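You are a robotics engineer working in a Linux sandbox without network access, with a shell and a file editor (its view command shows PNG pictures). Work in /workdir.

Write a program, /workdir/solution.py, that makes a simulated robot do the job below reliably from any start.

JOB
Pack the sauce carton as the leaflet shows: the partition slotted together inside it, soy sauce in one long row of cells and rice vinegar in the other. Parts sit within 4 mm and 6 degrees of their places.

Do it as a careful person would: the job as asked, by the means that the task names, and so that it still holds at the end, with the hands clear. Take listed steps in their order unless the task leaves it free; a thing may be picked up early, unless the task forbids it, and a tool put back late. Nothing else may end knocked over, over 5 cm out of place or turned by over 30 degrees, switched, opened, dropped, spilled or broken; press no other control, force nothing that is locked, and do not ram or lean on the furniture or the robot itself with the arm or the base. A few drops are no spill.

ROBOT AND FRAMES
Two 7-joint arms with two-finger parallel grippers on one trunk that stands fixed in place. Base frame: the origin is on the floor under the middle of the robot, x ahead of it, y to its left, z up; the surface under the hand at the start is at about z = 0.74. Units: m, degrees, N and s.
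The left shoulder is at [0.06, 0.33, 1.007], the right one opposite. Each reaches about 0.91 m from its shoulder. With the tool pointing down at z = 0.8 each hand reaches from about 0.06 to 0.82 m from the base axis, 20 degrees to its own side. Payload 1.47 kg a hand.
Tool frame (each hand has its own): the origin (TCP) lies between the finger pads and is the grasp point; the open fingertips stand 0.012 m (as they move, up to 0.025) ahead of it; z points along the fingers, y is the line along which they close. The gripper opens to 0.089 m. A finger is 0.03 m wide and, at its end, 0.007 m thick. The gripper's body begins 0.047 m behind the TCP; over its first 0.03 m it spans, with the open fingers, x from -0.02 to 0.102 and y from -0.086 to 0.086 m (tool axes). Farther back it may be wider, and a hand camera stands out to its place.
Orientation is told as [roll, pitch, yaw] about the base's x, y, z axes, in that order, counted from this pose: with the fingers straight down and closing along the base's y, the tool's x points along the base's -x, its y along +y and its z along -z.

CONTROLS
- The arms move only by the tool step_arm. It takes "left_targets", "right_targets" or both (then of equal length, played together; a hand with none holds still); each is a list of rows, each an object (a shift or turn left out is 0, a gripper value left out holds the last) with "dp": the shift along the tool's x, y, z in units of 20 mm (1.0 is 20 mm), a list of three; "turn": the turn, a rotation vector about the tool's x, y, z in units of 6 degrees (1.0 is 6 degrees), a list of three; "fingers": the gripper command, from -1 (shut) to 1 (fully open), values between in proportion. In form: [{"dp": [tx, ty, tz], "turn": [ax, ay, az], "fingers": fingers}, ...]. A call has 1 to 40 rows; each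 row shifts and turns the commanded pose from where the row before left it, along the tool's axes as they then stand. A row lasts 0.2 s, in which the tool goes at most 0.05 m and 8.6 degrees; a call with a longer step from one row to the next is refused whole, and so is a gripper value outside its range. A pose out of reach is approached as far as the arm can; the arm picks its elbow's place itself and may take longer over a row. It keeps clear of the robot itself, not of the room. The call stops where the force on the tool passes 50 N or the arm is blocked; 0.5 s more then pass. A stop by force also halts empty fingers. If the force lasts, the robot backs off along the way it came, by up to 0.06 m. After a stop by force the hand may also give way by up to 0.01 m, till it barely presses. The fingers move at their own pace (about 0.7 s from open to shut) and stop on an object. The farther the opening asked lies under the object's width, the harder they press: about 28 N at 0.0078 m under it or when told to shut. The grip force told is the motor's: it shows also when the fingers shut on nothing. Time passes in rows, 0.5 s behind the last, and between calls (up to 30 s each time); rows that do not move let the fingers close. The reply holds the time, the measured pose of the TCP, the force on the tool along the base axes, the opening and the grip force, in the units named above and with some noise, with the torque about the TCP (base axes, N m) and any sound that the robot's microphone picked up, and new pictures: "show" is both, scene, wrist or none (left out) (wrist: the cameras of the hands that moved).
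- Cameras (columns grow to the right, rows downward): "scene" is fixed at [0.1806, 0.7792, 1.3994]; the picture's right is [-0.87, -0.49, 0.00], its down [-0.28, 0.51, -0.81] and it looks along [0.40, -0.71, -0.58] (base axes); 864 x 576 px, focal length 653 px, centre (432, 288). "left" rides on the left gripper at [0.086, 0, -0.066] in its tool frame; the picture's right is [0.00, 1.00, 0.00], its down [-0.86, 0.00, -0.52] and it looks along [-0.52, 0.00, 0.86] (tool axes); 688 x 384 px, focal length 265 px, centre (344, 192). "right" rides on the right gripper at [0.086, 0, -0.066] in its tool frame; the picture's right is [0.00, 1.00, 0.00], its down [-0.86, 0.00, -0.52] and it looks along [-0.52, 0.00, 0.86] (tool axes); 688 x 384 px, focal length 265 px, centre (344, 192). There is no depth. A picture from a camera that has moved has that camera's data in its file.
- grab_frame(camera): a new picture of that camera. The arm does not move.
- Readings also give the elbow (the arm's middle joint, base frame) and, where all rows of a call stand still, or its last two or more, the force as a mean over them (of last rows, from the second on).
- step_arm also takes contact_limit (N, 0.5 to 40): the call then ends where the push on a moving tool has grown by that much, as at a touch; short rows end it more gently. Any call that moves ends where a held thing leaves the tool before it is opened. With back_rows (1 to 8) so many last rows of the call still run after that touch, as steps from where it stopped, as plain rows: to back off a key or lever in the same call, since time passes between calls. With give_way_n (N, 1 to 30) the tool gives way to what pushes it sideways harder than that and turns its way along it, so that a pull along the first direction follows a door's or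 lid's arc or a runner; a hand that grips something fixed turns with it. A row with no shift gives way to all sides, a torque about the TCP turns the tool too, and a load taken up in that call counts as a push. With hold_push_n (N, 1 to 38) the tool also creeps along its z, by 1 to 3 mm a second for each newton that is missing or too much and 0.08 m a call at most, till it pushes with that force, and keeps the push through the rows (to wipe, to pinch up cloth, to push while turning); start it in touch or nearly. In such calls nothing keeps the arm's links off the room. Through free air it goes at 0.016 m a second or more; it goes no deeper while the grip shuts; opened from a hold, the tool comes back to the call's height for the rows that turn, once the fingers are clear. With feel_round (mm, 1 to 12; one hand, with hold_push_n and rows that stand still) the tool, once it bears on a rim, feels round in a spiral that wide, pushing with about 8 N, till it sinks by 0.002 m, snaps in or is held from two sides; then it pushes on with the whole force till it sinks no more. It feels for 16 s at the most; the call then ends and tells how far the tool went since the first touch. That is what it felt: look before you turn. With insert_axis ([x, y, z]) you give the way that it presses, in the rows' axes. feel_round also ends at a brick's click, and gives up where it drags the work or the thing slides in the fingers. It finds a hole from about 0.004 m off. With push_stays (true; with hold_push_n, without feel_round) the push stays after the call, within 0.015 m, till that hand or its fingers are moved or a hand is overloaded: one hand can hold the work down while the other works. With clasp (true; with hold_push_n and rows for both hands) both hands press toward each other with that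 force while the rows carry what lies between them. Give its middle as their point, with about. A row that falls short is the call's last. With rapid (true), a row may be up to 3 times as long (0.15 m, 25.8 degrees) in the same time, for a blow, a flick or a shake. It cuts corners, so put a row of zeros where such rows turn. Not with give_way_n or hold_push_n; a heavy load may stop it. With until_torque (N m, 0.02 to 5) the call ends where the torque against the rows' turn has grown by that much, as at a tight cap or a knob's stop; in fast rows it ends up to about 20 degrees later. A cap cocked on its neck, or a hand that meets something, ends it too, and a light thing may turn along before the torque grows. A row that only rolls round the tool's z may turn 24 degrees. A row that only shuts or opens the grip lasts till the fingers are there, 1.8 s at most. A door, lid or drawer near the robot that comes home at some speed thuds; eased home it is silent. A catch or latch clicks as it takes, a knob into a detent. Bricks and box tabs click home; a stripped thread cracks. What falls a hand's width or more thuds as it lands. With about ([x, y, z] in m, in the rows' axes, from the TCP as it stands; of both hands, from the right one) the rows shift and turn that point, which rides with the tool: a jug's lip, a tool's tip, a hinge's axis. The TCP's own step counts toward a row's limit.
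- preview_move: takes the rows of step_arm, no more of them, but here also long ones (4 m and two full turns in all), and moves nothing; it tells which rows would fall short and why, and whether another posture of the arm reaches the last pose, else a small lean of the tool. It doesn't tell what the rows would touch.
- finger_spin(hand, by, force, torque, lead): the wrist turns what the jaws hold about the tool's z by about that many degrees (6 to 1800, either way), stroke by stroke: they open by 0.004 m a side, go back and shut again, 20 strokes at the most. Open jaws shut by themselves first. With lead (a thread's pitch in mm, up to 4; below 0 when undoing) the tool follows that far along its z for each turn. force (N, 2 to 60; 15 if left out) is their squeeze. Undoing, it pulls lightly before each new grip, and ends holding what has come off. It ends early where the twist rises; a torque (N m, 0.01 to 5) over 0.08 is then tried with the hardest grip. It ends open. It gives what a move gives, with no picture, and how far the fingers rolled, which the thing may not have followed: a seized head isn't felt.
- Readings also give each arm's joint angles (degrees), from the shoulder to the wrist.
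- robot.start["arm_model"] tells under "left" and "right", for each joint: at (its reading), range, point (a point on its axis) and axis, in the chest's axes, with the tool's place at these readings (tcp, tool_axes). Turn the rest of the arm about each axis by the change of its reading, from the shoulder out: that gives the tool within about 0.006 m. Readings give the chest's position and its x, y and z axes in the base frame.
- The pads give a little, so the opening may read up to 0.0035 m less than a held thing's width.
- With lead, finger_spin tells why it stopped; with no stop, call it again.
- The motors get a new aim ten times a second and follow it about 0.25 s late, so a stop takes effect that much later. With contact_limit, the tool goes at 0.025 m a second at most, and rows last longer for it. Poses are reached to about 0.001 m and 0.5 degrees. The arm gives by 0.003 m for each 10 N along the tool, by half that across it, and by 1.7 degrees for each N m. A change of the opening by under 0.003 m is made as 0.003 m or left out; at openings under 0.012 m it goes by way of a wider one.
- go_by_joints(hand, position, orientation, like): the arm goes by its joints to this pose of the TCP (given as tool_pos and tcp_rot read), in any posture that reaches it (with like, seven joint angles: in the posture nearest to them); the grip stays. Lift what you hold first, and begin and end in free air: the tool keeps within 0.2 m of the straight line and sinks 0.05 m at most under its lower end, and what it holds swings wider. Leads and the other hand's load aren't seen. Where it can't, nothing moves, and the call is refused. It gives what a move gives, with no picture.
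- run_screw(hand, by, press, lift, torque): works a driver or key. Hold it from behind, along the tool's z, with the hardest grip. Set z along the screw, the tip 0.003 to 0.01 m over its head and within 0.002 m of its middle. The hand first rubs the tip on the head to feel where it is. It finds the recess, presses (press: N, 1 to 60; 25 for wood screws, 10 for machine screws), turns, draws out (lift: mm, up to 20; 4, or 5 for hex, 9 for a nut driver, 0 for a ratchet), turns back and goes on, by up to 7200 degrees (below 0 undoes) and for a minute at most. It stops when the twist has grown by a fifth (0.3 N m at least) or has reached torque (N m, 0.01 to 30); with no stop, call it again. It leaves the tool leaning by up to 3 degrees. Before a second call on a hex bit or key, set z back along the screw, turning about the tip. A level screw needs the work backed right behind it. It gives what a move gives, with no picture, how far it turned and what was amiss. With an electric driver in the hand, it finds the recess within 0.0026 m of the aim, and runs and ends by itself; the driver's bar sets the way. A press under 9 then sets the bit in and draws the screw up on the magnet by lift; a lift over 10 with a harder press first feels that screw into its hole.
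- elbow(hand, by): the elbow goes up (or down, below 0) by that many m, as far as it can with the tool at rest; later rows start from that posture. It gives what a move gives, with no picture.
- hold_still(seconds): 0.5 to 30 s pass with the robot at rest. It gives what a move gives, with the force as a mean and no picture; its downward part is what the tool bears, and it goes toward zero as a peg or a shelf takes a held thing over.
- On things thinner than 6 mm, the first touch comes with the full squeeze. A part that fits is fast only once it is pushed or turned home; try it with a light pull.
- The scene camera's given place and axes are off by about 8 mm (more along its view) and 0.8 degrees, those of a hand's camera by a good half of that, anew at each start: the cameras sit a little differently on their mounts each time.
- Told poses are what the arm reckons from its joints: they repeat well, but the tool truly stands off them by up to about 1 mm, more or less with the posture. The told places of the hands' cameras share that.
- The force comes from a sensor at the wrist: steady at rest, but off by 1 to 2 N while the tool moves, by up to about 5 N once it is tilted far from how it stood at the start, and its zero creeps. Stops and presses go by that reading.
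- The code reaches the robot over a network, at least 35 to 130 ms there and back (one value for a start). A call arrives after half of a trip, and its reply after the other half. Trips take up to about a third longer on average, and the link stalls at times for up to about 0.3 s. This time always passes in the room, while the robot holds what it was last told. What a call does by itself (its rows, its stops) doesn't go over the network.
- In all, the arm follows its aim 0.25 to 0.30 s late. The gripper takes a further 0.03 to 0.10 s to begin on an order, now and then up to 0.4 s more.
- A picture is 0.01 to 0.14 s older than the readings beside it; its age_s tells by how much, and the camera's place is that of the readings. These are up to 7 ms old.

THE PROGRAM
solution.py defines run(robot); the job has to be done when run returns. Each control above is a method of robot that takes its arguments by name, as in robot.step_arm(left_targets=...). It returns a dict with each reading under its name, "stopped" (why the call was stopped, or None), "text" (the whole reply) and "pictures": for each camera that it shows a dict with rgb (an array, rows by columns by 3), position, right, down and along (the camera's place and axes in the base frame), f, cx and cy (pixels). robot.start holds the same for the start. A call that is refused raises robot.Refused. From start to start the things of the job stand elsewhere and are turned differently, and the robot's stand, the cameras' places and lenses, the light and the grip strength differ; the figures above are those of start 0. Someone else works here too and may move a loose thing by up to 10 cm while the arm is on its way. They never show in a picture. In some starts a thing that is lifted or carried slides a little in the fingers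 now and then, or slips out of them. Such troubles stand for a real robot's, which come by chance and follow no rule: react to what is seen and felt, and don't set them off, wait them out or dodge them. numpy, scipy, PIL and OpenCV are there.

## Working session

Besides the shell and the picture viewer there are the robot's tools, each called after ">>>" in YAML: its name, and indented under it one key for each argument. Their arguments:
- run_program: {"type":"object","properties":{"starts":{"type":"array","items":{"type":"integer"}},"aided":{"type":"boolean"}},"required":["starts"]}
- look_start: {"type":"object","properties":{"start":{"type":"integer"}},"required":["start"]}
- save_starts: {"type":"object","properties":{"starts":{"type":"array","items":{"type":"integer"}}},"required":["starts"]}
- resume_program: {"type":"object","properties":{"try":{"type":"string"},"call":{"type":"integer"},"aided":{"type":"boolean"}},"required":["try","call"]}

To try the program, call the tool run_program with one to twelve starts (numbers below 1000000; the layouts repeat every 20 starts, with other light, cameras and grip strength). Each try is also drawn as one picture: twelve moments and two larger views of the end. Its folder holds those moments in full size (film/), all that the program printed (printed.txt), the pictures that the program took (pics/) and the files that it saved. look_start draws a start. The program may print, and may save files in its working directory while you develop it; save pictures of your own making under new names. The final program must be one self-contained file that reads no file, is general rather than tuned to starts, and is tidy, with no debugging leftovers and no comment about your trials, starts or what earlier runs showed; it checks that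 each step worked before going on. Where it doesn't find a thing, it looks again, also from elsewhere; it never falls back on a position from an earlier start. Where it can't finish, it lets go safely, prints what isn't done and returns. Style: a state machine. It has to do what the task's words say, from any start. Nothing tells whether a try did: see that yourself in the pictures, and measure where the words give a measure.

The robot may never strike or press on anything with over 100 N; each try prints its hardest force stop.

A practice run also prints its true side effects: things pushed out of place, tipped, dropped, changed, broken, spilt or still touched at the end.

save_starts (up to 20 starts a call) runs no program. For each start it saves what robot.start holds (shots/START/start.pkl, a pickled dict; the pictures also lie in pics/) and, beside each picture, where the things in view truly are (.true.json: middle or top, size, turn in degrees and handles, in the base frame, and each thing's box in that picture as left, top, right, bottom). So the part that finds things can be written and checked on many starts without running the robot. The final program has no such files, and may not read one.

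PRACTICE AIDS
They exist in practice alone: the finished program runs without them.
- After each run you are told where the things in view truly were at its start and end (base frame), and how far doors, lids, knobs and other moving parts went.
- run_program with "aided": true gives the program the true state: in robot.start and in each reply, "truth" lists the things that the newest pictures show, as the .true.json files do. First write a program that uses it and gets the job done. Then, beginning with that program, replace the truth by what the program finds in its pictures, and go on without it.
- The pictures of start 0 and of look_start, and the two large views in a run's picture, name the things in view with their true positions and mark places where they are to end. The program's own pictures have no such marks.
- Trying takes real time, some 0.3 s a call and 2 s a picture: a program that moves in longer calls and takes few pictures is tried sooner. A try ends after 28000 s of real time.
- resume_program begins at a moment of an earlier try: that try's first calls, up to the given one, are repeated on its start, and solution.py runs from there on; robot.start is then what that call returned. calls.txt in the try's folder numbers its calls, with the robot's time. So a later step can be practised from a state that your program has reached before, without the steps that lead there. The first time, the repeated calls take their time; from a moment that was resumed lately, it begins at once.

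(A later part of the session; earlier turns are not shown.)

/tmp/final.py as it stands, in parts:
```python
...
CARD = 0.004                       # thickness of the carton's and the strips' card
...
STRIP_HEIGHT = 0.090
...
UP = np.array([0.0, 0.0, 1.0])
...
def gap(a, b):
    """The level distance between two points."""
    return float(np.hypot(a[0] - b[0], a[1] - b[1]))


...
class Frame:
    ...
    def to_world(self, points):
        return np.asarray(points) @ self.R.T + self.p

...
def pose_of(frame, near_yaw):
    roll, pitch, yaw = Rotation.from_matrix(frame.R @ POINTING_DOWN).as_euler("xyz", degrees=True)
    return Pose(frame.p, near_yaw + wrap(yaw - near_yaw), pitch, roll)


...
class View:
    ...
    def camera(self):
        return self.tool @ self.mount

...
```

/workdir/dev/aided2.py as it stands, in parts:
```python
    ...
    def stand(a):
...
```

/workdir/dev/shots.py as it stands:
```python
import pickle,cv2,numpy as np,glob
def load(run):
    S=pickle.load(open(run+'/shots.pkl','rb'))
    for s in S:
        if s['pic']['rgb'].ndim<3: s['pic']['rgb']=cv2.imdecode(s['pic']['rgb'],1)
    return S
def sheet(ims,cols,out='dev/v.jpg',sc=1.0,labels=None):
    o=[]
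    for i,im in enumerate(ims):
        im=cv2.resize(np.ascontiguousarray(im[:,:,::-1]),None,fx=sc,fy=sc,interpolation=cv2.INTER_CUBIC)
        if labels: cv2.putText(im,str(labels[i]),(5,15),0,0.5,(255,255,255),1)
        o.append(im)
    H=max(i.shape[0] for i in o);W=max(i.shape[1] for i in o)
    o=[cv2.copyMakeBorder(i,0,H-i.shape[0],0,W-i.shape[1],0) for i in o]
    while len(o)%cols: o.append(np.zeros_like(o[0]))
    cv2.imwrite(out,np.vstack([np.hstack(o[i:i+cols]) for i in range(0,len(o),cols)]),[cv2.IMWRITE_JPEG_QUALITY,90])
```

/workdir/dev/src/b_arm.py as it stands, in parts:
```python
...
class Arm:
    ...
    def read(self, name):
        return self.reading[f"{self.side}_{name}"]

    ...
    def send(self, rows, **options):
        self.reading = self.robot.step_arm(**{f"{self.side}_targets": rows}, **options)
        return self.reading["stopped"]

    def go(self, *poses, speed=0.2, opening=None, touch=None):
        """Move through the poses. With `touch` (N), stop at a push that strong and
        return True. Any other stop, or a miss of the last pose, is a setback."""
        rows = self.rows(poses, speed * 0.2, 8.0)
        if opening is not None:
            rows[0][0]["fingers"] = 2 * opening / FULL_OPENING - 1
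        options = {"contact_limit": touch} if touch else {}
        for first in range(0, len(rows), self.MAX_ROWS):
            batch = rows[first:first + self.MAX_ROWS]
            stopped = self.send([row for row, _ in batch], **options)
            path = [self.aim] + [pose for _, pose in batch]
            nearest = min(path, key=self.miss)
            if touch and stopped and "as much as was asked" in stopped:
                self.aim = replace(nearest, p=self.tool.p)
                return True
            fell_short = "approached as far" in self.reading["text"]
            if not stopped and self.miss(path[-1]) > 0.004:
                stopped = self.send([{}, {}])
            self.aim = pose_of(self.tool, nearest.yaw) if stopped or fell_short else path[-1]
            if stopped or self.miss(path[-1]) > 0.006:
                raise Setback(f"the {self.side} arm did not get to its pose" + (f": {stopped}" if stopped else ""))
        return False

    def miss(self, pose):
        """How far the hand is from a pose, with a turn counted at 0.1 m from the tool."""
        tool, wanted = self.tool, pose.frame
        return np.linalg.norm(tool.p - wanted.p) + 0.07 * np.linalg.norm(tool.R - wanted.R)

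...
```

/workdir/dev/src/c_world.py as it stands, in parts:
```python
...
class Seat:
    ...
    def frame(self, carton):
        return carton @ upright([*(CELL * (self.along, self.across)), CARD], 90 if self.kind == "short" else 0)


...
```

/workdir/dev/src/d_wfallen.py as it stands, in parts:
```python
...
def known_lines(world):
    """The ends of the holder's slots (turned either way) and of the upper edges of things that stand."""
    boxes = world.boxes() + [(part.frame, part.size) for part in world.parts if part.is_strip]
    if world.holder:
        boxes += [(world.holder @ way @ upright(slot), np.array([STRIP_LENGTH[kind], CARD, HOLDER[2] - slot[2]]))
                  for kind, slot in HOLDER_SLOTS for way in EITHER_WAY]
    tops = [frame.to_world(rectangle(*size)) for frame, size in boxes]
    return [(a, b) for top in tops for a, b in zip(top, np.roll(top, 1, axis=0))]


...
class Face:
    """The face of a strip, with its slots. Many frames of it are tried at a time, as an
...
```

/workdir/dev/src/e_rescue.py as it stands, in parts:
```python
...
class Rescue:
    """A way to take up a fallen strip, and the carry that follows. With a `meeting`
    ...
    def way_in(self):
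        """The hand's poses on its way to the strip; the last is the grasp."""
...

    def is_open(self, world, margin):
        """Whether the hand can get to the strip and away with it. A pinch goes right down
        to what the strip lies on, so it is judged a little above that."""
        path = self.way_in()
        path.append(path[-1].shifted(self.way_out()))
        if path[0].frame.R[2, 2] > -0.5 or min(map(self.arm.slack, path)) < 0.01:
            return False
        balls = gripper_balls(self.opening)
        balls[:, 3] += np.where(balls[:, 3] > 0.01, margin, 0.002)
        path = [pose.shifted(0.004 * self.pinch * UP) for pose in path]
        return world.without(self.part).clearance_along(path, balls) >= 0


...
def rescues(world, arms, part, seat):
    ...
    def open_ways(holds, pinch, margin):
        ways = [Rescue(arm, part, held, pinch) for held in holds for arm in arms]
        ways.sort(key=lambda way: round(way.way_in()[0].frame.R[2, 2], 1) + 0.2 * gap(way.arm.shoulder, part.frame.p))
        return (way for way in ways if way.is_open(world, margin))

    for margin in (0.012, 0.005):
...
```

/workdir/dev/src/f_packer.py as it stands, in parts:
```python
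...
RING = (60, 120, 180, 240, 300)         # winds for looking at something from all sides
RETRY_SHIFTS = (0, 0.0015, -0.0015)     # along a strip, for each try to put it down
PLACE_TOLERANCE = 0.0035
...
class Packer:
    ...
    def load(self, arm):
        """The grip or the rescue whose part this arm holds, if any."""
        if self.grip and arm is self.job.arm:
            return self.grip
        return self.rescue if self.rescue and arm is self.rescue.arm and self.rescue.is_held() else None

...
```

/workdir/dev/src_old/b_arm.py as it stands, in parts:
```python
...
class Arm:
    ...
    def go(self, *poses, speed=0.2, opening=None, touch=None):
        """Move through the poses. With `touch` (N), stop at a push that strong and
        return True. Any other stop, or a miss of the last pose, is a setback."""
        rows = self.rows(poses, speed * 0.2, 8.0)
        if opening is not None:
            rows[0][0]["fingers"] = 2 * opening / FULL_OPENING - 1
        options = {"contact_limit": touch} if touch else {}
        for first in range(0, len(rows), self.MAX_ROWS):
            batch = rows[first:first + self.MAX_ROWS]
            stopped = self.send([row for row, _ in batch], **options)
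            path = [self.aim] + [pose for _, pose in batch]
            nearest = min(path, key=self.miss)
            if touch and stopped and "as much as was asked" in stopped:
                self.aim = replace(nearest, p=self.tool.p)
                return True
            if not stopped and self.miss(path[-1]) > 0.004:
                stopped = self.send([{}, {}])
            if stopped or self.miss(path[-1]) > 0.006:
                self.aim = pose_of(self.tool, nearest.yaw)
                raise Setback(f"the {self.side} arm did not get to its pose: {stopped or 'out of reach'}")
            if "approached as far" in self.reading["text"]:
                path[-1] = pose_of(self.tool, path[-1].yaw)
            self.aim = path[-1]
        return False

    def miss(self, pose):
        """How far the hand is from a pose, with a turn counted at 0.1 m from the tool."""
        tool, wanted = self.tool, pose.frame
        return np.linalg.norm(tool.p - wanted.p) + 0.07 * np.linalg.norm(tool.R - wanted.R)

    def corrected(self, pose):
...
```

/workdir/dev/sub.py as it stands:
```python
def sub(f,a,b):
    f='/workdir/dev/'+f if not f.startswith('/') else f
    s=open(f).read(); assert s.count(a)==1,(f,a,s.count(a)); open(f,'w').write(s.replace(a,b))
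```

```bash
cd /workdir/dev; cat src/d_view.py; cat wrap.py; cat brief.sh build.sh; cat /tmp/cfg.py
```

```text
# ----------------------------------------------------------------------------------
# Pictures
# ----------------------------------------------------------------------------------
def ramp(values, zero, one):
    return np.clip((values - zero) / (one - zero), 0, 1)


def pick_pixels(image, pixels, outside=0.0):
    """The image's values at these (column, row) places, of any array shape."""
    flat = pixels.reshape(-1, 2)
    values = ndimage.map_coordinates(image, flat[:, ::-1].T, order=1, cval=outside)
    return values.reshape(pixels.shape[:-1])


def cut(hull, levels):
    """Points that span the piece of a convex hull that lies over a plane, given how
    far over it each of its points is."""
    over = levels > 0
    shares = levels[over, None] / (levels[over, None] - levels[~over])
    crossings = hull[over, None] + shares[..., None] * (hull[~over] - hull[over, None])
    return np.vstack([hull[over], crossings.reshape(-1, 3)])


def told_camera(picture):
    axes = np.column_stack([picture["right"], picture["down"], picture["along"]])
    return Frame(np.array(picture["position"], float), Rotation.from_matrix(axes).as_matrix())


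class View:
    """A picture of a hand's camera; `mount` is the camera's frame in the tool frame."""

    def __init__(self, picture, tool, opening, mount, side):
        self.rgb, self.tool, self.opening, self.mount, self.side = picture["rgb"], tool, opening, mount, side
        self.focal, self.centre = picture["f"], np.array([picture["cx"], picture["cy"]]) - 0.5

    @property
    def camera(self):
        return self.tool @ self.mount

    def project(self, points):
        local = self.camera.to_local(points)
        return self.centre + self.focal * local[..., :2] / np.maximum(local[..., 2:], 0.01)

    @cached_property
    def cues(self):
        """Per pixel: brightness in three senses, and how well it fits each known colour."""
        rgb = self.rgb.astype(np.float32) / 255
        hue, saturation, value = cv2.split(cv2.cvtColor(cv2.GaussianBlur(rgb, (0, 0), 0.8), cv2.COLOR_RGB2HSV))
        hue = wrap(hue - 90) + 90
        lit = ramp(value, 0.08, 0.14)
        table = ramp(hue, 75, 100) * ramp(hue, 210, 190) * ramp(saturation, 0.08, 0.14) * lit
        return {
            "grey": rgb.mean(axis=2),
            "tan": rgb[..., 0],
            "warm": rgb[..., 0] - 0.8 * rgb[..., 2],
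            "table": table,
            "card": ramp(hue, 12, 20) * ramp(hue, 52, 44) * ramp(saturation, 0.15, 0.24)
                    * ramp(saturation, 0.72, 0.60) * lit,
            "soy": ramp(np.abs(hue), 22, 14) * ramp(saturation, 0.28, 0.40) * lit,
            "vinegar": ramp(np.abs(hue - 51), 17, 11) * ramp(saturation + 0.02 * np.minimum(hue - 48, 4), 0.40, 0.50) * lit,
            "paper": ramp(saturation, 0.22, 0.14) * ramp(value, 0.25, 0.35),
        }

    @cached_property
    def log_colour(self):
        return np.log(cv2.GaussianBlur(self.rgb.astype(np.float32), (0, 0), 1.0) + 12)

    def free_sight(self, hulls=(), height=TABLE):
        """1 where a point at this height is hidden neither by the gripper nor by one of
        the hulls (the corners of convex things), else 0."""
        mask = np.ones(self.rgb.shape[:2], np.float32)
        for *centre, radius in moved_balls(self.tool, gripper_balls(self.opening)):
            depth = self.camera.to_local(centre)[2]
            if depth > 1.5 * radius:
                pixel = self.project(np.array(centre)).astype(int)
                cv2.circle(mask, tuple(pixel), int(1.3 * self.focal * radius / depth), 0, -1)
        for hull in hulls:
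            hull = cut(hull, hull[:, 2] - height - 0.003)
            hull = cut(hull, self.camera.to_local(hull)[:, 2] - 0.02)
            if len(hull):
                cv2.fillConvexPoly(mask, cv2.convexHull(self.project(hull).astype(np.int32)), 0)
        return cv2.erode(mask, np.ones((7, 7)), borderType=cv2.BORDER_CONSTANT, borderValue=0)


# ----------------------------------------------------------------------------------
# Fitting the outline of a known shape to pictures
# ----------------------------------------------------------------------------------
@dataclass(frozen=True, eq=False)
class Outline:
    """Short pieces of line on a thing, in its own frame, anticlockwise from above.

    With a width, each is the middle of a band that is brighter in `cue` than what lies
    beside it (or, if `rough`, more patterned); without, an edge that is brighter inside.
    """
    points: np.ndarray
    steps: np.ndarray
    cue: str
    width: float = 0.0
    rough: bool = False


def outline_through(corners, spacing, closed=True, **looks):
    corners = np.array(corners, float)
    points, steps = [], []
    for a, b in list(zip(corners, np.roll(corners, -1, axis=0)))[:None if closed else -1]:
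        count = max(1, round(np.linalg.norm(b - a) / spacing))
        points += [a + (k + 0.5) / count * (b - a) for k in range(count)]
        steps += [(b - a) / count] * count
    return Outline(np.array(points), np.array(steps), **looks)


def rectangle(length, width, z):
    return [(x * length / 2, y * width / 2, z) for x, y in ((1, 1), (-1, 1), (-1, -1), (1, -1))]


RIM = outline_through(rectangle(*CARTON[:2] - CARD, CARTON[2]), 0.009, cue="tan", width=CARD)
HOLDER_TOP = outline_through(rectangle(*HOLDER), 0.012, cue="warm")
CAP_TOP = outline_through([CAP_RADIUS * heading(a) + BOTTLE_HEIGHT * UP for a in range(0, 360, 15)], 1, cue="warm")
LEAFLET_EDGE = outline_through([(x * LEAFLET[0] / 2, up * LEAFLET[1], up * LEAFLET[2])
                                for x, up in ((1, 1), (-1, 1), (-1, 0), (1, 0))], 0.02, cue="grey")
STRIP_TOP = {kind: outline_through([(x * length / 2, 0, STRIP_HEIGHT) for x in (-1, 1)], 0.011, closed=False,
                                   cue="tan", width=0.9 * CARD, rough=True)
             for kind, length in STRIP_LENGTH.items()}


class Scan:
    """How well one picture shows the outline at each sideways offset from where a
    frame puts it: one row of `response` for each visible piece."""

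    STEP = 0.5

    def __init__(self, view, outline, frame, sight, reach):
        points, steps = frame.to_world(outline.points), outline.steps @ frame.R.T
        pixels = view.project(points)
        along = view.project(points + steps / 2) - view.project(points - steps / 2)
        seen = (pick_pixels(sight, pixels) > 0.5) & (view.camera.to_local(points)[:, 2] > 0.03)
        self.view, self.points, self.pixels = view, outline.points[seen], pixels[seen]
        self.normals = unit(along[seen]) @ np.array([[0.0, 1.0], [-1.0, 0.0]])
        outer = points[seen] + outline.width / 2 * unit(np.cross(steps[seen], UP))
        half = np.abs(self.across(view.project(outer) - self.pixels))[:, None]
        self.offsets = np.arange(-reach, reach + 0.1, self.STEP)
        spread = np.linspace(-0.45, 0.45, 13 if outline.rough else 5)[:, None] * along[seen, None]

        def profile(offsets):
            places = self.pixels[:, None, None] + spread[:, None] + offsets[..., None, None] * self.normals[:, None, None]
            values = pick_pixels(view.cues[outline.cue], places)
            return np.abs(np.diff(values, axis=2)).mean(axis=2) if outline.rough else values.mean(axis=2)

        def fall(offsets):
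            return np.maximum(profile(offsets - 0.8) - profile(offsets + 0.8), 0)

        def rise(offsets):
            return np.maximum(profile(offsets + 0.8) - profile(offsets - 0.8), 0)

        if outline.rough:
            inside = sum(profile(self.offsets + k * half) for k in (-0.6, 0, 0.6)) / 3
            beside = np.maximum(*(profile(self.offsets + k * (1.5 * half + 1)) for k in (-1, 1)))
            strength = np.maximum(inside - beside, 0)
        elif outline.width:
            strength = np.sqrt(rise(self.offsets - half) * fall(self.offsets + half))
        else:
            strength = fall(self.offsets + half)
        self.response = strength / (0.06 * np.median(view.cues["grey"][::8, ::8]))

    def across(self, shifts):
        return (shifts * self.normals).sum(axis=-1)

    def offsets_at(self, frame):
        return self.across(self.view.project(frame.to_world(self.points)) - self.pixels)

    def peaks(self):
        """The best offset of each piece, and a weight that is 0 where nothing shows."""
        rows = np.arange(len(self.response))
        best = np.clip(self.response.argmax(axis=1), 1, len(self.offsets) - 2)
        left, top, right = (self.response[rows, best + k] for k in (-1, 0, 1))
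        shift = (right - left) / np.maximum(2 * (2 * top - left - right), 1e-9)
        weights = ramp(top, 0.4, 1.2) * (top >= np.maximum(left, right))
        return self.offsets[best] + self.STEP * np.clip(shift, -1, 1), weights


def nudged(frame, change):
    """An upright frame moved by (x, y) in mm along its own axes, and turned by degrees."""
    return frame @ upright([change[0] / 1000, change[1] / 1000, 0], change[2])


@dataclass
class Fit:
    frame: Frame
    seen: int           # pieces of the outline in sight
    support: float      # the share of them that the pictures bear out
    doubt: np.ndarray   # how loosely that fixes x, y (mm) and yaw (degrees)


def fit_outline(views, outline, frame, hulls=(), window=(6, 6, 3)):
    """Place an upright thing near `frame`, within the window (mm, mm, degrees)."""
    height = frame.to_world(outline.points)[:, 2].min()
    sights = [view.free_sight(hulls, height) for view in views]
    window = np.array(window, float)

    def scans(reach):
        found = [Scan(view, outline, frame, sight, reach) for view, sight in zip(views, sights)]
        return [scan for scan in found if len(scan.points)]

    def slopes(scan):
        return np.column_stack([scan.offsets_at(nudged(frame, step)) for step in np.eye(3)])

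    near = scans(0.0)
    if not near:
        return Fit(frame, 0, 0.0, np.full(3, np.inf))
    gains = np.vstack([slopes(scan) for scan in near])
    counts = np.clip(np.ceil(window * np.abs(gains).max(axis=0) / 1.5), 0, 9 if window.all() else 25).astype(int)
    tried = np.array(list(itertools.product(*(np.arange(-n, n + 1) * w / max(n, 1) for n, w in zip(counts, window)))))
    reach = min(np.ceil(np.abs(gains @ tried.T).max()) + 1, 45)
    response = np.tanh(np.vstack([scan.response for scan in scans(reach)]) / 1.5)
    response = ndimage.maximum_filter1d(response, 3, axis=1)
    columns = np.clip(np.rint((gains @ tried.T + reach) / Scan.STEP), 0, response.shape[1] - 1).astype(int)
    scores = np.take_along_axis(response, columns, axis=1).mean(axis=0)
    frame = nudged(frame, tried[np.argmax(scores - 0.02 * np.linalg.norm(tried / np.maximum(window, 1e-3), axis=1))])

    for reach in (3.5, 2.0):
        near = scans(reach)
        if not near:
            return Fit(frame, 0, 0.0, np.full(3, np.inf))
        gains = np.vstack([slopes(scan) for scan in near])
        offsets, weights = np.hstack([scan.peaks() for scan in near])
        change, trust = np.zeros(3), weights
        for scale in (2.0, 1.0, 0.6, 0.4):
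            trust = weights / (1 + ((offsets - gains @ change) / scale) ** 2)
            information = gains.T @ (trust[:, None] * gains) + np.diag(1 / np.maximum(window, 1e-3) ** 2)
            change = np.linalg.solve(information, gains.T @ (trust * offsets))
        frame = nudged(frame, change)
    support = np.mean(weights * (np.abs(offsets - gains @ change) < 1.0))
    return Fit(frame, len(offsets), support, np.sqrt(np.diag(np.linalg.inv(information))))


def calibrate(views, things, hulls):
    """The true mount of a camera, from its views of things (pairs of an outline and a
    rough frame) in several poses; None if these don't show enough."""
    told = views[0].mount

    def unpack(values):
        mount = told @ Frame(values[:3] / 1000, Rotation.from_rotvec(values[3:6], degrees=True).as_matrix())
        for view in views:
            view.mount = mount
        return [nudged(frame, change) for (_, frame), change in zip(things, values[6:].reshape(-1, 3))]

    def mark(index, view, frame, reach):
        outline = things[index][0]
        scan = Scan(view, outline, frame, view.free_sight(hulls, TABLE + outline.points[0, 2]), reach)
        return index, scan, *scan.peaks()

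    def misfit(values):
        frames = unpack(values)
        rows = [weights * (scan.offsets_at(frames[index]) - offsets) for index, scan, offsets, weights in marks]
        return np.concatenate(rows + [0.3 * values[:6] / [5, 5, 5, 0.5, 0.5, 0.5]])

    fits = [(index, view, fit_outline([view], outline, frame, hulls, (16, 16, 3)))
            for (index, (outline, frame)), view in itertools.product(enumerate(things), views)]
    marks = [mark(index, view, fit.frame, 4) for index, view, fit in fits if fit.seen >= 25 and fit.support > 0.4]
    if sum(index == 0 for index, *_ in marks) < 3:
        return None
    values = np.zeros(6 + 3 * len(things))
    for reach in (3, 2):
        values = least_squares(misfit, values, loss="soft_l1", f_scale=0.3).x
        frames = unpack(values)
        marks = [mark(index, scan.view, frames[index], reach) for index, scan, *_ in marks]
    unpack(least_squares(misfit, values, loss="cauchy", f_scale=0.3).x)
    return views[0].mount




# ---- development wrapper (not part of the solution) ----
import pickle, time, traceback
KIND={'long partition strip':'long','short partition strip':'short','soy sauce bottle':'soy','rice vinegar bottle':'vinegar'}
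DROP=dict(which=(),end=False)
def run(robot):
    log=open('log.txt','w'); shots=[]; st={'truth':robot.start.get('truth',[]),'t':0,'state':''}; seen={}
    def P(*a): print(*a,file=log,flush=True)
    class Proxy:
        start=robot.start; Refused=robot.Refused
        def __getattr__(s,n):
            def f(**k):
                r=getattr(robot,n)(**k); st['truth']=r.get('truth',[]); st['t']=r.get('t',st['t']); st['n']=st.get('n',0)+1
                if r.get('stopped') and 'as much as was asked' not in r['stopped']: P('      stop:',r['stopped'][:150])
                if 'heard' in r['text']: P('      ',[l for l in r['text'].split('\n') if 'heard' in l])
                return r
            return f
    look0=Arm.look
    def look(a):
        v=look0(a); pic=dict(a.reading['pictures'][a.side]); pic['rgb']=cv2.imencode('.png',pic['rgb'])[1]
        shots.append(dict(cam=a.side,tag=st['state'],pic=pic,truth=st['truth'],p=a.tool.p,R=a.tool.R,w=a.opening,mount=(a.mount.p,a.mount.R),t=st['t'])); return v
    Arm.look=look
    pk=Packer(Proxy())
    rng=np.random.default_rng(int(abs(robot.start['left_tool_pos'][0])*1e4+abs(robot.start['right_tool_pos'][1])*1e8+robot.start['pictures']['left']['rgb'].sum()))
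    drops=[int(rng.choice(w)) for w in DROP['which']]; send0=Arm.send
    def send(a,rows,**o):
        if st['state'].startswith('carry') and pk.grip and len(rows)>5 and not o and len(pk.world.packed()) in drops and pk.job.seat:
            drops.remove(len(pk.world.packed())); k=int(rng.integers(1,len(rows)-2)); rows=[dict(r) for r in rows[:k+3]]
            rows[k]['fingers']=2*(a.opening+0.012)/FULL_OPENING-1
            send0(a,rows); send0(a,[{'fingers':-1},{},{}]); st['dropped']=True; P('   DROP',pk.grip.part.kind,'row',k,np.round(a.tool.p,3),'call',st['n']); return 'dropped on purpose'
        return send0(a,rows,**o)
    Arm.send=send
    def tf(t): return upright(np.array(t['centre'])-t['size'][2]/2*UP,t['yaw'])
    def near(kind,p): 
        c=[t for t in st['truth'] if KIND.get(t['name'])==kind]
        return min(c,key=lambda t:np.linalg.norm(tf(t).p-p)) if c else None
    def err(part,seat):
        c=[t for t in st['truth'] if 'carton' in t['name']]; t=near(part.kind,part.frame.p)
        est=seat.frame(pk.world.carton); s='seen %s'%np.round(est.to_local(part.frame.p)[:2]*1e3,1)+(' %.1f'%wrap(part.frame.yaw-est.yaw,180) if part.is_strip else '')
        if not c or not t: return s
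        C=upright(at_height(c[0]['centre'],TABLE),pk.world.carton.yaw+wrap(c[0]['yaw']-pk.world.carton.yaw,180)); f=seat.frame(C)
        return s+' TRUE %s tilt %d'%(np.round(f.to_local(tf(t).p)*1e3,1),t['tilt'])+(' yaw %d'%wrap(t['yaw']-f.yaw,180) if part.is_strip else '')
    def note(frame,score):
        c=frame.to_world(0.045*UP); T=[t for s_ in shots[-3:] for t in s_['truth'] if 'partition' in t['name']]
        t=min(T,key=lambda t:np.linalg.norm(t['centre']-c)) if T else None
        P('      fit %.2f lean %d'%(score,frame.lean),np.round(c,3),t and ('err',np.round((c-t['centre'])*1e3,1),t['tilt']),'shot',len(shots)-1)
    pk.note=note
    def hook(name):
        f=getattr(pk,name)
        def g():
            st['state']=name+(' '+pk.job.part.kind if pk.job and name in('pick','carry','insert','release','check') else ''); t0=time.process_time(); n0=len(shots)
            try: r=f()
            except Exception as e:
                P(f'  !! {name} t={st["t"]} call {st.get("n")} shot {len(shots)-1}: {e!r}',np.round(pk.arm.tool.p,3)); raise
            W=pk.world; j=pk.job
            if name in('survey','examine'): P(name,'t',st['t'],'cpu %.1f'%(time.process_time()-t0),'shots',n0,len(shots)-1,'carton',W.carton and (np.round(W.carton.p[:2],3),round(W.carton.yaw)),{k:len(W.loose(k)) for k in NAMES},'packed',len(W.packed()),'lying',sum(p.is_lying for p in W.parts),'leaflet',W.leaflet is not None,'->',r.name)
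            elif name=='choose' and r is State.GATHER:
                q=pk.rescue; p=q.way_in()[-1]; P('  rescue',q.part.kind,q.arm.side,'pinch' if q.pinch else 'corner' if q.meeting else 'top','wind %d p %d r %d'%(q.arm.wind(p),p.pitch,p.roll),'cpu %.1f'%(time.process_time()-t0),'call',st['n'])
            elif name in('seek','gather','hand_over'): P('  '+name,'->',r.name,'cpu %.1f'%(time.process_time()-t0),'shots',n0,len(shots)-1,'call',st['n'],[a.opening for a in pk.arms])
            elif name=='choose' and r is State.PICK: P(j.part.kind,np.round(j.part.frame.p[:2],3),j.seat and (j.seat.along,),j.arm.side,'pitch %d wind %d'%(round(j.pick.pitch),j.arm.wind(j.pick)),'t',st['t'],'call',st['n'],'shot',len(shots))
            elif name=='carry' and pk.grip and (abs(pk.grip.slide)>0.0015 or abs(pk.grip.tilt)>0.7 or r is not State.INSERT): P('    carry slide %.1f tilt %.1f score %.2f'%(pk.grip.slide*1e3,pk.grip.tilt,getattr(pk.grip,'score',9)),r.name,'shot',len(shots)-1)
            elif name=='insert' and r is not State.RELEASE: P('    blocked',pk.blocked,'shot',len(shots)-1,'call',st['n'])
            elif name=='release' and len(shots)-n0>3: P('    stand looks',len(shots)-n0)
            elif name=='check' and j.seat: P('    ',err(j.part,j.seat),'proud %.1f'%(pk.proud*1e3)+str(np.round(np.array(pk.heights)*1e3,1)) if j.part.kind=='short' else '','' if j.part.seat else 'NOT SEATED')
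            elif name=='inspect': P('inspect',pk.faults,'shot',len(shots)-1); [P('   end',p.kind,err(p,p.seat)) for p in W.packed()]
            elif name in('recover','pull_carton','finish') or (name=='choose' and r is not State.INSPECT): P(name,'->',r.name,'t',st['t'],pk.faults)
            if st.get('dropped') and name=='examine':
                st['dropped']=False; T={}
                for s_ in shots[-14:]:
                    for t in s_['truth']: T[(t['name'],tuple(np.round(t['centre'],2)))]=t
                for t in T.values():
                    if t['tilt']>4: P('   FALLEN',t['name'],t['centre'],'yaw',t['yaw'],'tilt',t['tilt'],'call',st['n'])
                if DROP['end'] is True: return State.DONE
            if name=='check' and DROP['end'] not in(True,False) and not drops and len(W.packed())>=DROP['end']: return State.DONE
            return r
        setattr(pk,name,g)
    for s in State:
        if s is not State.DONE: hook(s.name.lower())
    try: pk.run()
    except Exception: P(traceback.format_exc()); print('CRASH')
    import resource; P('peak MB',resource.getrusage(resource.RUSAGE_SELF).ru_maxrss//1024)
    pickle.dump(shots,open('shots.pkl','wb'))
#!/bin/bash
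for d in /workdir/runs/$1_*; do echo "== $(basename $d)"; grep -v -E '^(long|short|soy|vinegar) |^     seen|^   end|^finish|^inspect \[\]|^survey.*shots 0 7.*EXAMINE|^examine.*1, .short.: 3, .soy.: 4, .vinegar.: 4' $d/log.txt | cut -c1-${2:-170}; grep -E '^     seen' $d/log.txt | python3 -c "
import sys,re,numpy as np
m=0
for l in sys.stdin:
    r=re.search(r'TRUE \[(.*?)\]',l)
    if r: m=max(m,np.linalg.norm([float(x) for x in r.group(1).split()]))
print('   max err %.1f'%m)"; done
#!/bin/bash
cd /workdir; cat dev/src/*.py > /tmp/final.py
if [ "$1" == final ]; then cp /tmp/final.py solution.py; else cat /tmp/final.py dev/wrap.py $2 > solution.py; fi
python3 -m pyflakes /tmp/final.py 2>/dev/null; python3 -c "import ast;ast.parse(open('solution.py').read())"; wc -l solution.py
DROP=dict(which=[range(0,4)],end=4)
```

```bash
cd /workdir/runs; ls | tail -20; ls 031_start125; cat 031_start125/log.txt | uniq | head -60; cat /workdir/dev/env.py
```

```text
024_start134
024_start135
025_start127
026_start127
027_start128
028_start127
029_start125
029_start128
029_start132
030_start132
031_start124
031_start125
031_start126
031_start127
031_start129
031_start130
031_start131
031_start132
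031_start133
031_start134
calls.txt
film
film.png
log.txt
pics
printed.txt
shots.pkl
solution.py
survey t 38.0 cpu 4.1 shots 0 7 carton (array([0.653, 0.024]), -11) {'long': 0, 'short': 0, 'soy': 0, 'vinegar': 0} packed 0 lying 0 leaflet True -> EXAMINE
examine t 86.3 cpu 5.7 shots 8 15 carton (array([0.656, 0.025]), -11) {'long': 1, 'short': 3, 'soy': 4, 'vinegar': 4} packed 0 lying 0 leaflet True -> CHOOSE
choose -> PULL_CARTON t 86.3 []
pull_carton -> SURVEY t 107.0 []
survey t 139.3 cpu 3.8 shots 17 23 carton (array([0.633, 0.03 ]), -10) {'long': 1, 'short': 3, 'soy': 4, 'vinegar': 4} packed 0 lying 0 leaflet True -> EXAMINE
examine t 172.6 cpu 3.9 shots 24 28 carton (array([0.632, 0.03 ]), -10) {'long': 1, 'short': 3, 'soy': 4, 'vinegar': 4} packed 0 lying 0 leaflet True -> CHOOSE
long [0.645 0.253] (0.0,) left pitch 0 wind 100 t 172.6 call 78 shot 29
     seen [0.  1.9] -0.1 TRUE [0.8 1.2 0. ] tilt 0 yaw 0  
short [0.588 0.192] (0,) left pitch 0 wind 107 t 216.7 call 106 shot 37
   DROP short row 6 [0.63  0.03  0.971] call 117
  !! carry t=233.7 call 117 shot 39: Setback('the left arm did not get to its pose: dropped on purpose') [0.63  0.03  0.971]
recover -> SURVEY t 237.9 []
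survey t 269.2 cpu 3.7 shots 40 46 carton (array([0.63, 0.03]), -10) {'long': 0, 'short': 2, 'soy': 4, 'vinegar': 4} packed 1 lying 0 leaflet True -> EXAMINE
examine t 301.8 cpu 4.0 shots 47 51 carton (array([0.63, 0.03]), -10) {'long': 0, 'short': 2, 'soy': 4, 'vinegar': 4} packed 0 lying 0 leaflet True -> CHOOSE
   FALLEN long partition strip [0.626, 0.002, 0.779] yaw -10.0 tilt 41 call 149
   FALLEN short partition strip [0.615, 0.09, 0.81] yaw -99.0 tilt 7 call 149
choose -> SEEK t 301.8 []
      fit 0.46 lean 41 [0.626 0.002 0.779] ('err', array([-0.3, -0.5, -0.2]), 41) shot 61
  seek -> CHOOSE cpu 13.0 shots 52 61 call 169 [0.0884, 0.0888]
choose -> SEEK t 354.5 []
      fit 0.39 lean 139 [0.571 0.012 0.779] ('err', array([-55. ,  10.1,   0.1]), 41) shot 71
      fit 0.36 lean 139 [ 0.681 -0.008  0.778] ('err', array([55. , -9.5, -0.8]), 41) shot 76
      fit 0.33 lean 141 [0.626 0.003 0.778] ('err', array([ 0.2,  1.3, -1.4]), 41) shot 81
  seek -> SURVEY cpu 9.3 shots 62 81 call 210 [0.0884, 0.0888]
survey t 482.4 cpu 4.4 shots 82 87 carton (array([0.63, 0.03]), -10) {'long': 1, 'short': 2, 'soy': 4, 'vinegar': 4} packed 0 lying 1 leaflet True -> EXAMINE
examine t 517.1 cpu 5.3 shots 88 92 carton (array([0.63, 0.03]), -10) {'long': 0, 'short': 2, 'soy': 4, 'vinegar': 4} packed 0 lying 0 leaflet True -> CHOOSE
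choose -> SEEK t 517.1 []
      fit 0.47 lean 41 [0.626 0.002 0.779] ('err', array([-0.2, -0.4, -0.4]), 41) shot 102
  seek -> CHOOSE cpu 16.7 shots 93 102 call 258 [0.0884, 0.0888]
choose -> SEEK t 575.1 []
      fit 0.32 lean 142 [ 0.626 -0.002  0.782] ('err', array([-0.3, -3.9,  2.9]), 41) shot 112
      fit 0.40 lean 139 [0.571 0.012 0.778] ('err', array([-54.8,  10.3,  -0.8]), 41) shot 117
      fit 0.22 lean 27 [ 0.624 -0.016  0.809] ('err', array([ -2.5, -18.5,  30.4]), 41) shot 122
  seek -> SURVEY cpu 10.3 shots 103 122 call 299 [0.0884, 0.0888]
  !! survey t=691.2 call 310 shot 125: Setback('the left arm did not get to its pose') [0.296 0.498 1.098]
  !! recover t=695.1 call 313 shot 125: Setback('the left arm did not get to its pose') [0.296 0.498 1.098]
  !! recover t=699.0 call 316 shot 125: Setback('the left arm did not get to its pose') [0.296 0.498 1.098]
  !! recover t=702.8 call 319 shot 125: Setback('the left arm did not get to its pose') [0.296 0.498 1.098]
  !! recover t=706.7 call 322 shot 125: Setback('the left arm did not get to its pose') [0.296 0.498 1.098]
  !! recover t=710.6 call 325 shot 125: Setback('the left arm did not get to its pose') [0.296 0.498 1.098]
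  !! recover t=714.4 call 328 shot 125: Setback('the left arm did not get to its pose') [0.296 0.498 1.098]
  !! recover t=718.3 call 331 shot 125: Setback('the left arm did not get to its pose') [0.296 0.498 1.098]
  !! recover t=722.2 call 334 shot 125: Setback('the left arm did not get to its pose') [0.296 0.498 1.098]
  !! recover t=726.0 call 337 shot 125: Setback('the left arm did not get to its pose') [0.296 0.498 1.098]
  !! recover t=729.9 call 340 shot 125: Setback('the left arm did not get to its pose') [0.296 0.498 1.098]
  !! recover t=733.8 call 343 shot 125: Setback('the left arm did not get to its pose') [0.296 0.498 1.098]
  !! recover t=737.7 call 346 shot 125: Setback('the left arm did not get to its pose') [0.296 0.498 1.098]
  !! recover t=741.5 call 349 shot 125: Setback('the left arm did not get to its pose') [0.296 0.498 1.098]
  !! recover t=745.4 call 352 shot 125: Setback('the left arm did not get to its pose') [0.296 0.498 1.098]
  !! recover t=749.3 call 355 shot 125: Setback('the left arm did not get to its pose') [0.296 0.498 1.098]
  !! recover t=753.1 call 358 shot 125: Setback('the left arm did not get to its pose') [0.296 0.498 1.098]
  !! recover t=757.0 call 361 shot 125: Setback('the left arm did not get to its pose') [0.296 0.498 1.098]
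  !! recover t=760.9 call 364 shot 125: Setback('the left arm did not get to its pose') [0.296 0.498 1.098]
  !! recover t=764.8 call 367 shot 125: Setback('the left arm did not get to its pose') [0.296 0.498 1.098]
  !! recover t=768.6 call 370 shot 125: Setback('the left arm did not get to its pose') [0.296 0.498 1.098]
  !! recover t=772.5 call 373 shot 125: Setback('the left arm did not get to its pose') [0.296 0.498 1.098]
  !! recover t=776.4 call 376 shot 125: Setback('the left arm did not get to its pose') [0.296 0.498 1.098]
  !! recover t=780.2 call 379 shot 125: Setback('the left arm did not get to its pose') [0.296 0.498 1.098]
  !! recover t=784.1 call 382 shot 125: Setback('the left arm did not get to its pose') [0.296 0.498 1.098]
  !! recover t=788.0 call 385 shot 125: Setback('the left arm did not get to its pose') [0.296 0.498 1.098]
import sys,pickle,json,glob,time,os
sys.path.insert(0,'/workdir/dev')
from shots import *
_parts=sorted(glob.glob('/workdir/dev/src/*.py'))
open('/tmp/built.py','w').write(''.join(open(f).read() for f in _parts))
sys.path.insert(0,'/tmp')
from built import *
np.set_printoptions(suppress=True,linewidth=170)
def tframe(t): return upright(np.array(t['centre'])-t['size'][2]/2*UP,t['yaw'])
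def tfind(T,name): return [t for t in T if name in t['name']]
RUNS=['runs/007_start1','runs/007_start2']+[f'runs/014_start{n}' for n in range(103,111)]
KIND={'long partition strip':'long','short partition strip':'short','soy sauce bottle':'soy','rice vinegar bottle':'vinegar'}
def tworld(*Ts):
    W=World()
    for T in Ts:
        for t in T:
            if 'carton' in t['name']: W.carton=tframe(t)
            elif 'holder' in t['name']: W.holder=tframe(t)
            elif 'leaflet' in t['name']: W.leaflet=upright(at_height(t['centre'],TABLE),t['yaw'])@upright([0,-0.0965,0])
            elif not any(np.linalg.norm(p.frame.p-tframe(t).p)<0.01 for p in W.parts): W.parts.append(Part(KIND[t['name']],tframe(t)))
    return W
def mvec(m): return np.r_[m.p*1e3,Rotation.from_matrix(m.R).as_rotvec(degrees=True)]
def delta(a,b,per=180): return np.r_[a.to_local(b.p)[:2]*1e3,wrap(b.yaw-a.yaw,per)]
def draw(v,items,gamma=0.6):
    im=(np.clip((v.rgb/255.)**gamma,0,1)*255).astype(np.uint8); im=cv2.resize(im,None,fx=2,fy=2,interpolation=cv2.INTER_CUBIC)
    for pts,col in items:
        for u in v.project(pts):
            if np.abs(u).max()<3000: cv2.circle(im,tuple(np.rint(u*2+0.5).astype(int)),1,col,-1)
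    return im

NOM=Frame(np.array([0.0863,0,-0.066]),Rotation.from_matrix([[0,-0.8549,-0.5188],[1,0,0],[0,-0.5188,0.8549]]).as_matrix())
def mk(s,m=NOM): return View(s['pic'],Frame(s['p'],s['R']),s['w'],m,s['cam'])
def mounts(run,S=None):
    f='/tmp/mount_'+run.replace('/','_')+'.pkl'
    if not os.path.exists(f):
        S=S or load(run); pre=[s for s in S if s['tag'] in('survey','carton','holder')]; W=tworld(*[s['truth'] for s in pre]); M={}
        for cam in ('left','right'):
            m=calibrate([mk(s) for s in pre if s['cam']==cam],[(RIM,W.carton),(HOLDER_TOP,W.holder)],W.hulls())
            m=m[0] if isinstance(m,tuple) else m; M[cam]=(m.p,m.R)
        pickle.dump(M,open(f,'wb'))
    return {k:Frame(*v) for k,v in pickle.load(open(f,'rb')).items()}

class Rb: pass
def layout(n):
    rb=Rb(); rb.start=pickle.load(open(f'shots/{n}/start.pkl','rb')); T=[]
    for m in (n%20,n%20+20):
        for f in glob.glob(f'shots/{m}/pics/*.true.json'): T.append(json.load(open(f))['things'])
    return rb,tworld(*T)

def real(run):
    S=load(run); M={c:Frame(*[s for s in S if s['cam']==c][-1]['mount']) for c in('left','right')}
    return S,[mk(s,M[s['cam']]) for s in S]

def after(run):
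    """the views of the last survey+examine"""
    S,V=real(run); k=len(S)
    while k and S[k-1]['tag'] in('survey','examine'): k-=1
    return S[k:],V[k:]
def fallen(S):
    T={}
    for s in S:
        for t in s['truth']:
            if t['tilt']>4: T[t['name']+str(np.round(t['centre'],2))]=t
    return list(T.values())
def crop(v,c,items=(),h=150,gamma=0.6):
    im=draw(v,items,gamma); x,y=(v.project(c)*2).astype(int)
    return cv2.copyMakeBorder(im,h,h,h,h,0)[y:y+2*h,x:x+2*h]
def state(run):
    S,V=after(run); T=[t for s in S for t in s['truth']]; F=fallen(S)
    W=tworld([t for t in T if t['tilt']<=4])
    return S,V,W,F
STATES=[f'runs/024_start{n}' for n in range(124,136)]
```

```bash
cd /workdir/runs; sed -n '295,316p' 031_start125/calls.txt | cut -c1-260; grep -n "did not get" 031_start1{26,31,32}/log.txt | awk -F: '!s[$1]++'; python3 - <<'E'
import pickle,numpy as np
S=pickle.load(open('031_start125/shots.pkl','rb'))
for i,s in enumerate(S):
    if s['tag']=='survey': print(i,s['cam'],np.round(s['p'],4),s['t'])
E
```

```text
295 662.4 s step_arm
296 665.0 s step_arm
297 665.8 s step_arm
298 668.2 s step_arm
299 669.0 s step_arm
300 673.9 s step_arm
301 674.9 s step_arm
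302 676.8 s elbow
303 677.6 s step_arm
304 680.8 s step_arm
305 682.4 s step_arm
306 684.5 s step_arm
307 685.6 s elbow
308 686.4 s step_arm
309 690.2 s step_arm
310 691.2 s step_arm
311 693.3 s hold_still
312 694.1 s step_arm
313 695.1 s step_arm
314 697.2 s hold_still
315 698.0 s step_arm
316 699.0 s step_arm
031_start126/log.txt:10:  !! carry t=175.1 call 100 shot 31: Setback('the left arm did not get to its pose: dropped on purpose') [0.476 0.151 0.972]
031_start131/log.txt:5:  !! carry t=111.2 call 54 shot 18: Setback('the left arm did not get to its pose: dropped on purpose') [0.514 0.072 0.963]
031_start132/log.txt:13:  !! carry t=239.6 call 144 shot 38: Setback('the left arm did not get to its pose: dropped on purpose') [0.598 0.01  0.973]
0 left [0.3445 0.4039 1.1044] 9.6
1 left [0.5927 0.3889 1.1039] 12.6
2 left [0.6684 0.1165 1.1041] 15.8
3 left [0.3705 0.1214 1.1043] 19.9
4 right [ 0.3501 -0.457   1.103 ] 25.3
5 right [ 0.6818 -0.3727  1.1032] 30.1
6 right [ 0.52   -0.1416  1.1032] 34.1
7 right [ 0.3376 -0.2356  1.1036] 38.0
17 left [0.3426 0.4024 1.1032] 113.7
18 left [0.5898 0.3878 1.1025] 116.7
19 left [0.6643 0.1169 1.1019] 119.7
20 left [0.3674 0.1226 1.102 ] 124.1
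21 right [ 0.3393 -0.4523  1.0939] 131.5
22 right [ 0.6703 -0.3717  1.0935] 136.3
23 right [ 0.5091 -0.1455  1.0945] 139.3
40 left [0.3423 0.4019 1.1015] 242.7
41 left [0.5899 0.3873 1.1015] 245.5
42 left [0.6646 0.1163 1.1024] 249.5
43 left [0.368  0.1219 1.102 ] 254.3
44 right [ 0.3384 -0.4521  1.094 ] 260.6
45 right [ 0.6685 -0.3729  1.0955] 266.4
46 right [ 0.5084 -0.1458  1.0955] 269.2
82 left [0.3358 0.1976 1.1011] 453.9
83 left [0.6564 0.3447 1.1028] 457.1
84 left [ 0.5283 -0.0629  1.1027] 460.7
85 right [ 0.3119 -0.2258  1.0942] 472.7
86 right [ 0.6147 -0.4988  1.0943] 477.1
87 right [ 0.6455 -0.084   1.096 ] 482.4
123 left [0.3472 0.5621 1.1013] 677.6
124 left [0.6032 0.323  1.1032] 682.4
125 left [0.431  0.1474 1.1025] 686.4
```

```bash
cd /workdir/dev; cat > /tmp/e1.py <<'E'
exec(open('/workdir/dev/sub.py').read())
sub('src/b_arm.py','''            fell_short = "approached as far" in self.reading["text"]
            if not stopped and self.miss(path[-1]) > 0.004:
                stopped = self.send([{}, {}])
            self.aim = pose_of(self.tool, nearest.yaw) if stopped or fell_short else path[-1]
            if stopped or self.miss(path[-1]) > 0.006:
''','''            self.aim = path[-1]
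            if stopped or self.miss(self.aim) > 0.003:
                stopped = stopped or self.send([{}, {}])
                # Rows count from the commanded pose, and that is where the hand is unless something holds it back.
                if stopped or np.linalg.norm(self.read("ft_force")) < 8:
                    self.aim = pose_of(self.tool, nearest.yaw)
            if stopped or self.miss(path[-1]) > 0.007:
''')
sub('src/f_packer.py','RETRY_SHIFTS = (0, 0.0015, -0.0015)     # along','RETRY_SHIFTS = (0, 0.002, -0.002, 0.004, -0.004)    # along')
sub('src/e_rescue.py','''        ways.sort(key=lambda way: round(way.way_in()[0].frame.R[2, 2], 1) + 0.2 * gap(way.arm.shoulder, part.frame.p))
        return (way for way in ways if way.is_open(world, margin))
''','''        return (way for way in sorted(ways, key=Rescue.cost) if way.is_open(world, margin))
''')
sub('src/e_rescue.py','''    def is_open(self, world, margin):''','''    def cost(self):
        """Steep fingers are better, so is the nearer arm, and a pinched strip is best held under the camera."""
        out_of_sight = self.pinch and self.held.to_world(STRIP_HEIGHT / 2 * UP)[0] < 0
        return round(self.way_in()[0].frame.R[2, 2], 1) + 0.2 * gap(self.arm.shoulder, self.part.frame.p) + 0.3 * out_of_sight

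    def is_open(self, world, margin):''')
sub('src/d_wfallen.py','''    """The ends of the holder's slots (turned either way) and of the upper edges of things that stand."""
    boxes = world.boxes() + [(part.frame, part.size) for part in world.parts if part.is_strip]
''','''    """The ends of the holder's slots (turned either way), of the upper edges of things
    that stand, and of all edges of the fallen strips found so far."""
    boxes = world.boxes() + [(part.frame, part.size) for part in world.parts if part.is_strip]
''')
sub('src/d_wfallen.py','''    return [(a, b) for top in tops for a, b in zip(top, np.roll(top, 1, axis=0))]
''','''    sides = [part.frame.to_world(np.add(side, [0, y, 0])) for part in world.parts if part.fallen
             for side in Face(part.kind).sides for y in (-CARD / 2, CARD / 2)]
    return [(a, b) for top in tops for a, b in zip(top, np.roll(top, 1, axis=0))] + sides
''')
E
python3 /tmp/e1.py; cd /workdir; cat runs/031_start131/log.txt | uniq | head -32 | cut -c1-200; cat dev/shots.py; grep -n "def sheet" -A14 dev/env.py dev/shots.py
```

```text
survey t 40.6 cpu 3.6 shots 0 7 carton (array([ 0.479, -0.025]), -3) {'long': 0, 'short': 0, 'soy': 0, 'vinegar': 0} packed 0 lying 0 leaflet True -> EXAMINE
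examine t 87.6 cpu 5.5 shots 8 15 carton (array([ 0.476, -0.026]), -3) {'long': 1, 'short': 3, 'soy': 4, 'vinegar': 4} packed 0 lying 0 leaflet True -> CHOOSE
long [0.579 0.234] (0.0,) left pitch 0 wind 127 t 87.6 call 41 shot 16
   DROP long row 5 [0.514 0.072 0.963] call 54
  !! carry t=111.2 call 54 shot 18: Setback('the left arm did not get to its pose: dropped on purpose') [0.514 0.072 0.963]
recover -> SURVEY t 115.8 []
survey t 150.0 cpu 3.8 shots 19 26 carton (array([ 0.477, -0.025]), -2) {'long': 0, 'short': 3, 'soy': 4, 'vinegar': 4} packed 0 lying 0 leaflet True -> EXAMINE
examine t 181.6 cpu 4.2 shots 27 31 carton (array([ 0.476, -0.027]), -3) {'long': 0, 'short': 2, 'soy': 4, 'vinegar': 4} packed 0 lying 0 leaflet True -> CHOOSE
   FALLEN short partition strip [0.447, 0.232, 0.795] yaw -63.0 tilt 7 call 88
   FALLEN long partition strip [0.513, 0.142, 0.805] yaw -63.0 tilt 31 call 88
choose -> SEEK t 181.6 []
      fit 0.42 lean 31 [0.513 0.142 0.806] ('err', array([-0.3, -0.5,  1.4]), 31) shot 41
  seek -> CHOOSE cpu 14.2 shots 32 41 call 108 [0.0884, 0.0888]
choose -> SEEK t 236.1 []
  seek -> SURVEY cpu 9.0 shots 42 46 call 118 [0.0884, 0.0888]
survey t 297.6 cpu 4.3 shots 47 52 carton (array([ 0.477, -0.025]), -2) {'long': 1, 'short': 2, 'soy': 4, 'vinegar': 4} packed 0 lying 1 leaflet True -> EXAMINE
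examine t 331.1 cpu 5.0 shots 53 57 carton (array([ 0.476, -0.027]), -3) {'long': 0, 'short': 2, 'soy': 4, 'vinegar': 4} packed 0 lying 0 leaflet True -> CHOOSE
choose -> SEEK t 331.1 []
      fit 0.42 lean 31 [0.513 0.142 0.806] ('err', array([ 0.1, -0.4,  1.3]), 31) shot 67
  seek -> CHOOSE cpu 13.7 shots 58 67 call 166 [0.0884, 0.0888]
choose -> SEEK t 386.7 []
      fit 0.31 lean 31 [0.539 0.092 0.806] ('err', array([ 25.7, -50.4,   1. ]), 31) shot 77
  seek -> SURVEY cpu 9.1 shots 68 77 call 188 [0.0884, 0.0888]
  !! survey t=446.7 call 190 shot 77: Setback('the left arm did not get to its pose') [0.351 0.56  1.101]
  !! recover t=450.7 call 193 shot 77: Setback('the left arm did not get to its pose') [0.351 0.56  1.101]
  !! recover t=454.7 call 196 shot 77: Setback('the left arm did not get to its pose') [0.351 0.56  1.101]
  !! recover t=458.7 call 199 shot 77: Setback('the left arm did not get to its pose') [0.351 0.56  1.101]
  !! recover t=462.7 call 202 shot 77: Setback('the left arm did not get to its pose') [0.351 0.56  1.101]
  !! recover t=466.7 call 205 shot 77: Setback('the left arm did not get to its pose') [0.351 0.56  1.101]
  !! recover t=470.7 call 208 shot 77: Setback('the left arm did not get to its pose') [0.351 0.56  1.101]
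  !! recover t=474.8 call 211 shot 77: Setback('the left arm did not get to its pose') [0.351 0.56  1.101]
  !! recover t=478.9 call 214 shot 77: Setback('the left arm did not get to its pose') [0.351 0.56  1.101]
import pickle,cv2,numpy as np,glob
def load(run):
    S=pickle.load(open(run+'/shots.pkl','rb'))
    for s in S:
        if s['pic']['rgb'].ndim<3: s['pic']['rgb']=cv2.imdecode(s['pic']['rgb'],1)
    return S
def sheet(ims,cols,out='dev/v.jpg',sc=1.0,labels=None):
    o=[]
    for i,im in enumerate(ims):
        im=cv2.resize(np.ascontiguousarray(im[:,:,::-1]),None,fx=sc,fy=sc,interpolation=cv2.INTER_CUBIC)
        if labels: cv2.putText(im,str(labels[i]),(5,15),0,0.5,(255,255,255),1)
        o.append(im)
    H=max(i.shape[0] for i in o);W=max(i.shape[1] for i in o)
    o=[cv2.copyMakeBorder(i,0,H-i.shape[0],0,W-i.shape[1],0) for i in o]
    while len(o)%cols: o.append(np.zeros_like(o[0]))
    cv2.imwrite(out,np.vstack([np.hstack(o[i:i+cols]) for i in range(0,len(o),cols)]),[cv2.IMWRITE_JPEG_QUALITY,90])
dev/shots.py:7:def sheet(ims,cols,out='dev/v.jpg',sc=1.0,labels=None):
dev/shots.py-8-    o=[]
dev/shots.py-9-    for i,im in enumerate(ims):
dev/shots.py-10-        im=cv2.resize(np.ascontiguousarray(im[:,:,::-1]),None,fx=sc,fy=sc,interpolation=cv2.INTER_CUBIC)
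dev/shots.py-11-        if labels: cv2.putText(im,str(labels[i]),(5,15),0,0.5,(255,255,255),1)
dev/shots.py-12-        o.append(im)
dev/shots.py-13-    H=max(i.shape[0] for i in o);W=max(i.shape[1] for i in o)
dev/shots.py-14-    o=[cv2.copyMakeBorder(i,0,H-i.shape[0],0,W-i.shape[1],0) for i in o]
dev/shots.py-15-    while len(o)%cols: o.append(np.zeros_like(o[0]))
dev/shots.py-16-    cv2.imwrite(out,np.vstack([np.hstack(o[i:i+cols]) for i in range(0,len(o),cols)]),[cv2.IMWRITE_JPEG_QUALITY,90])
```

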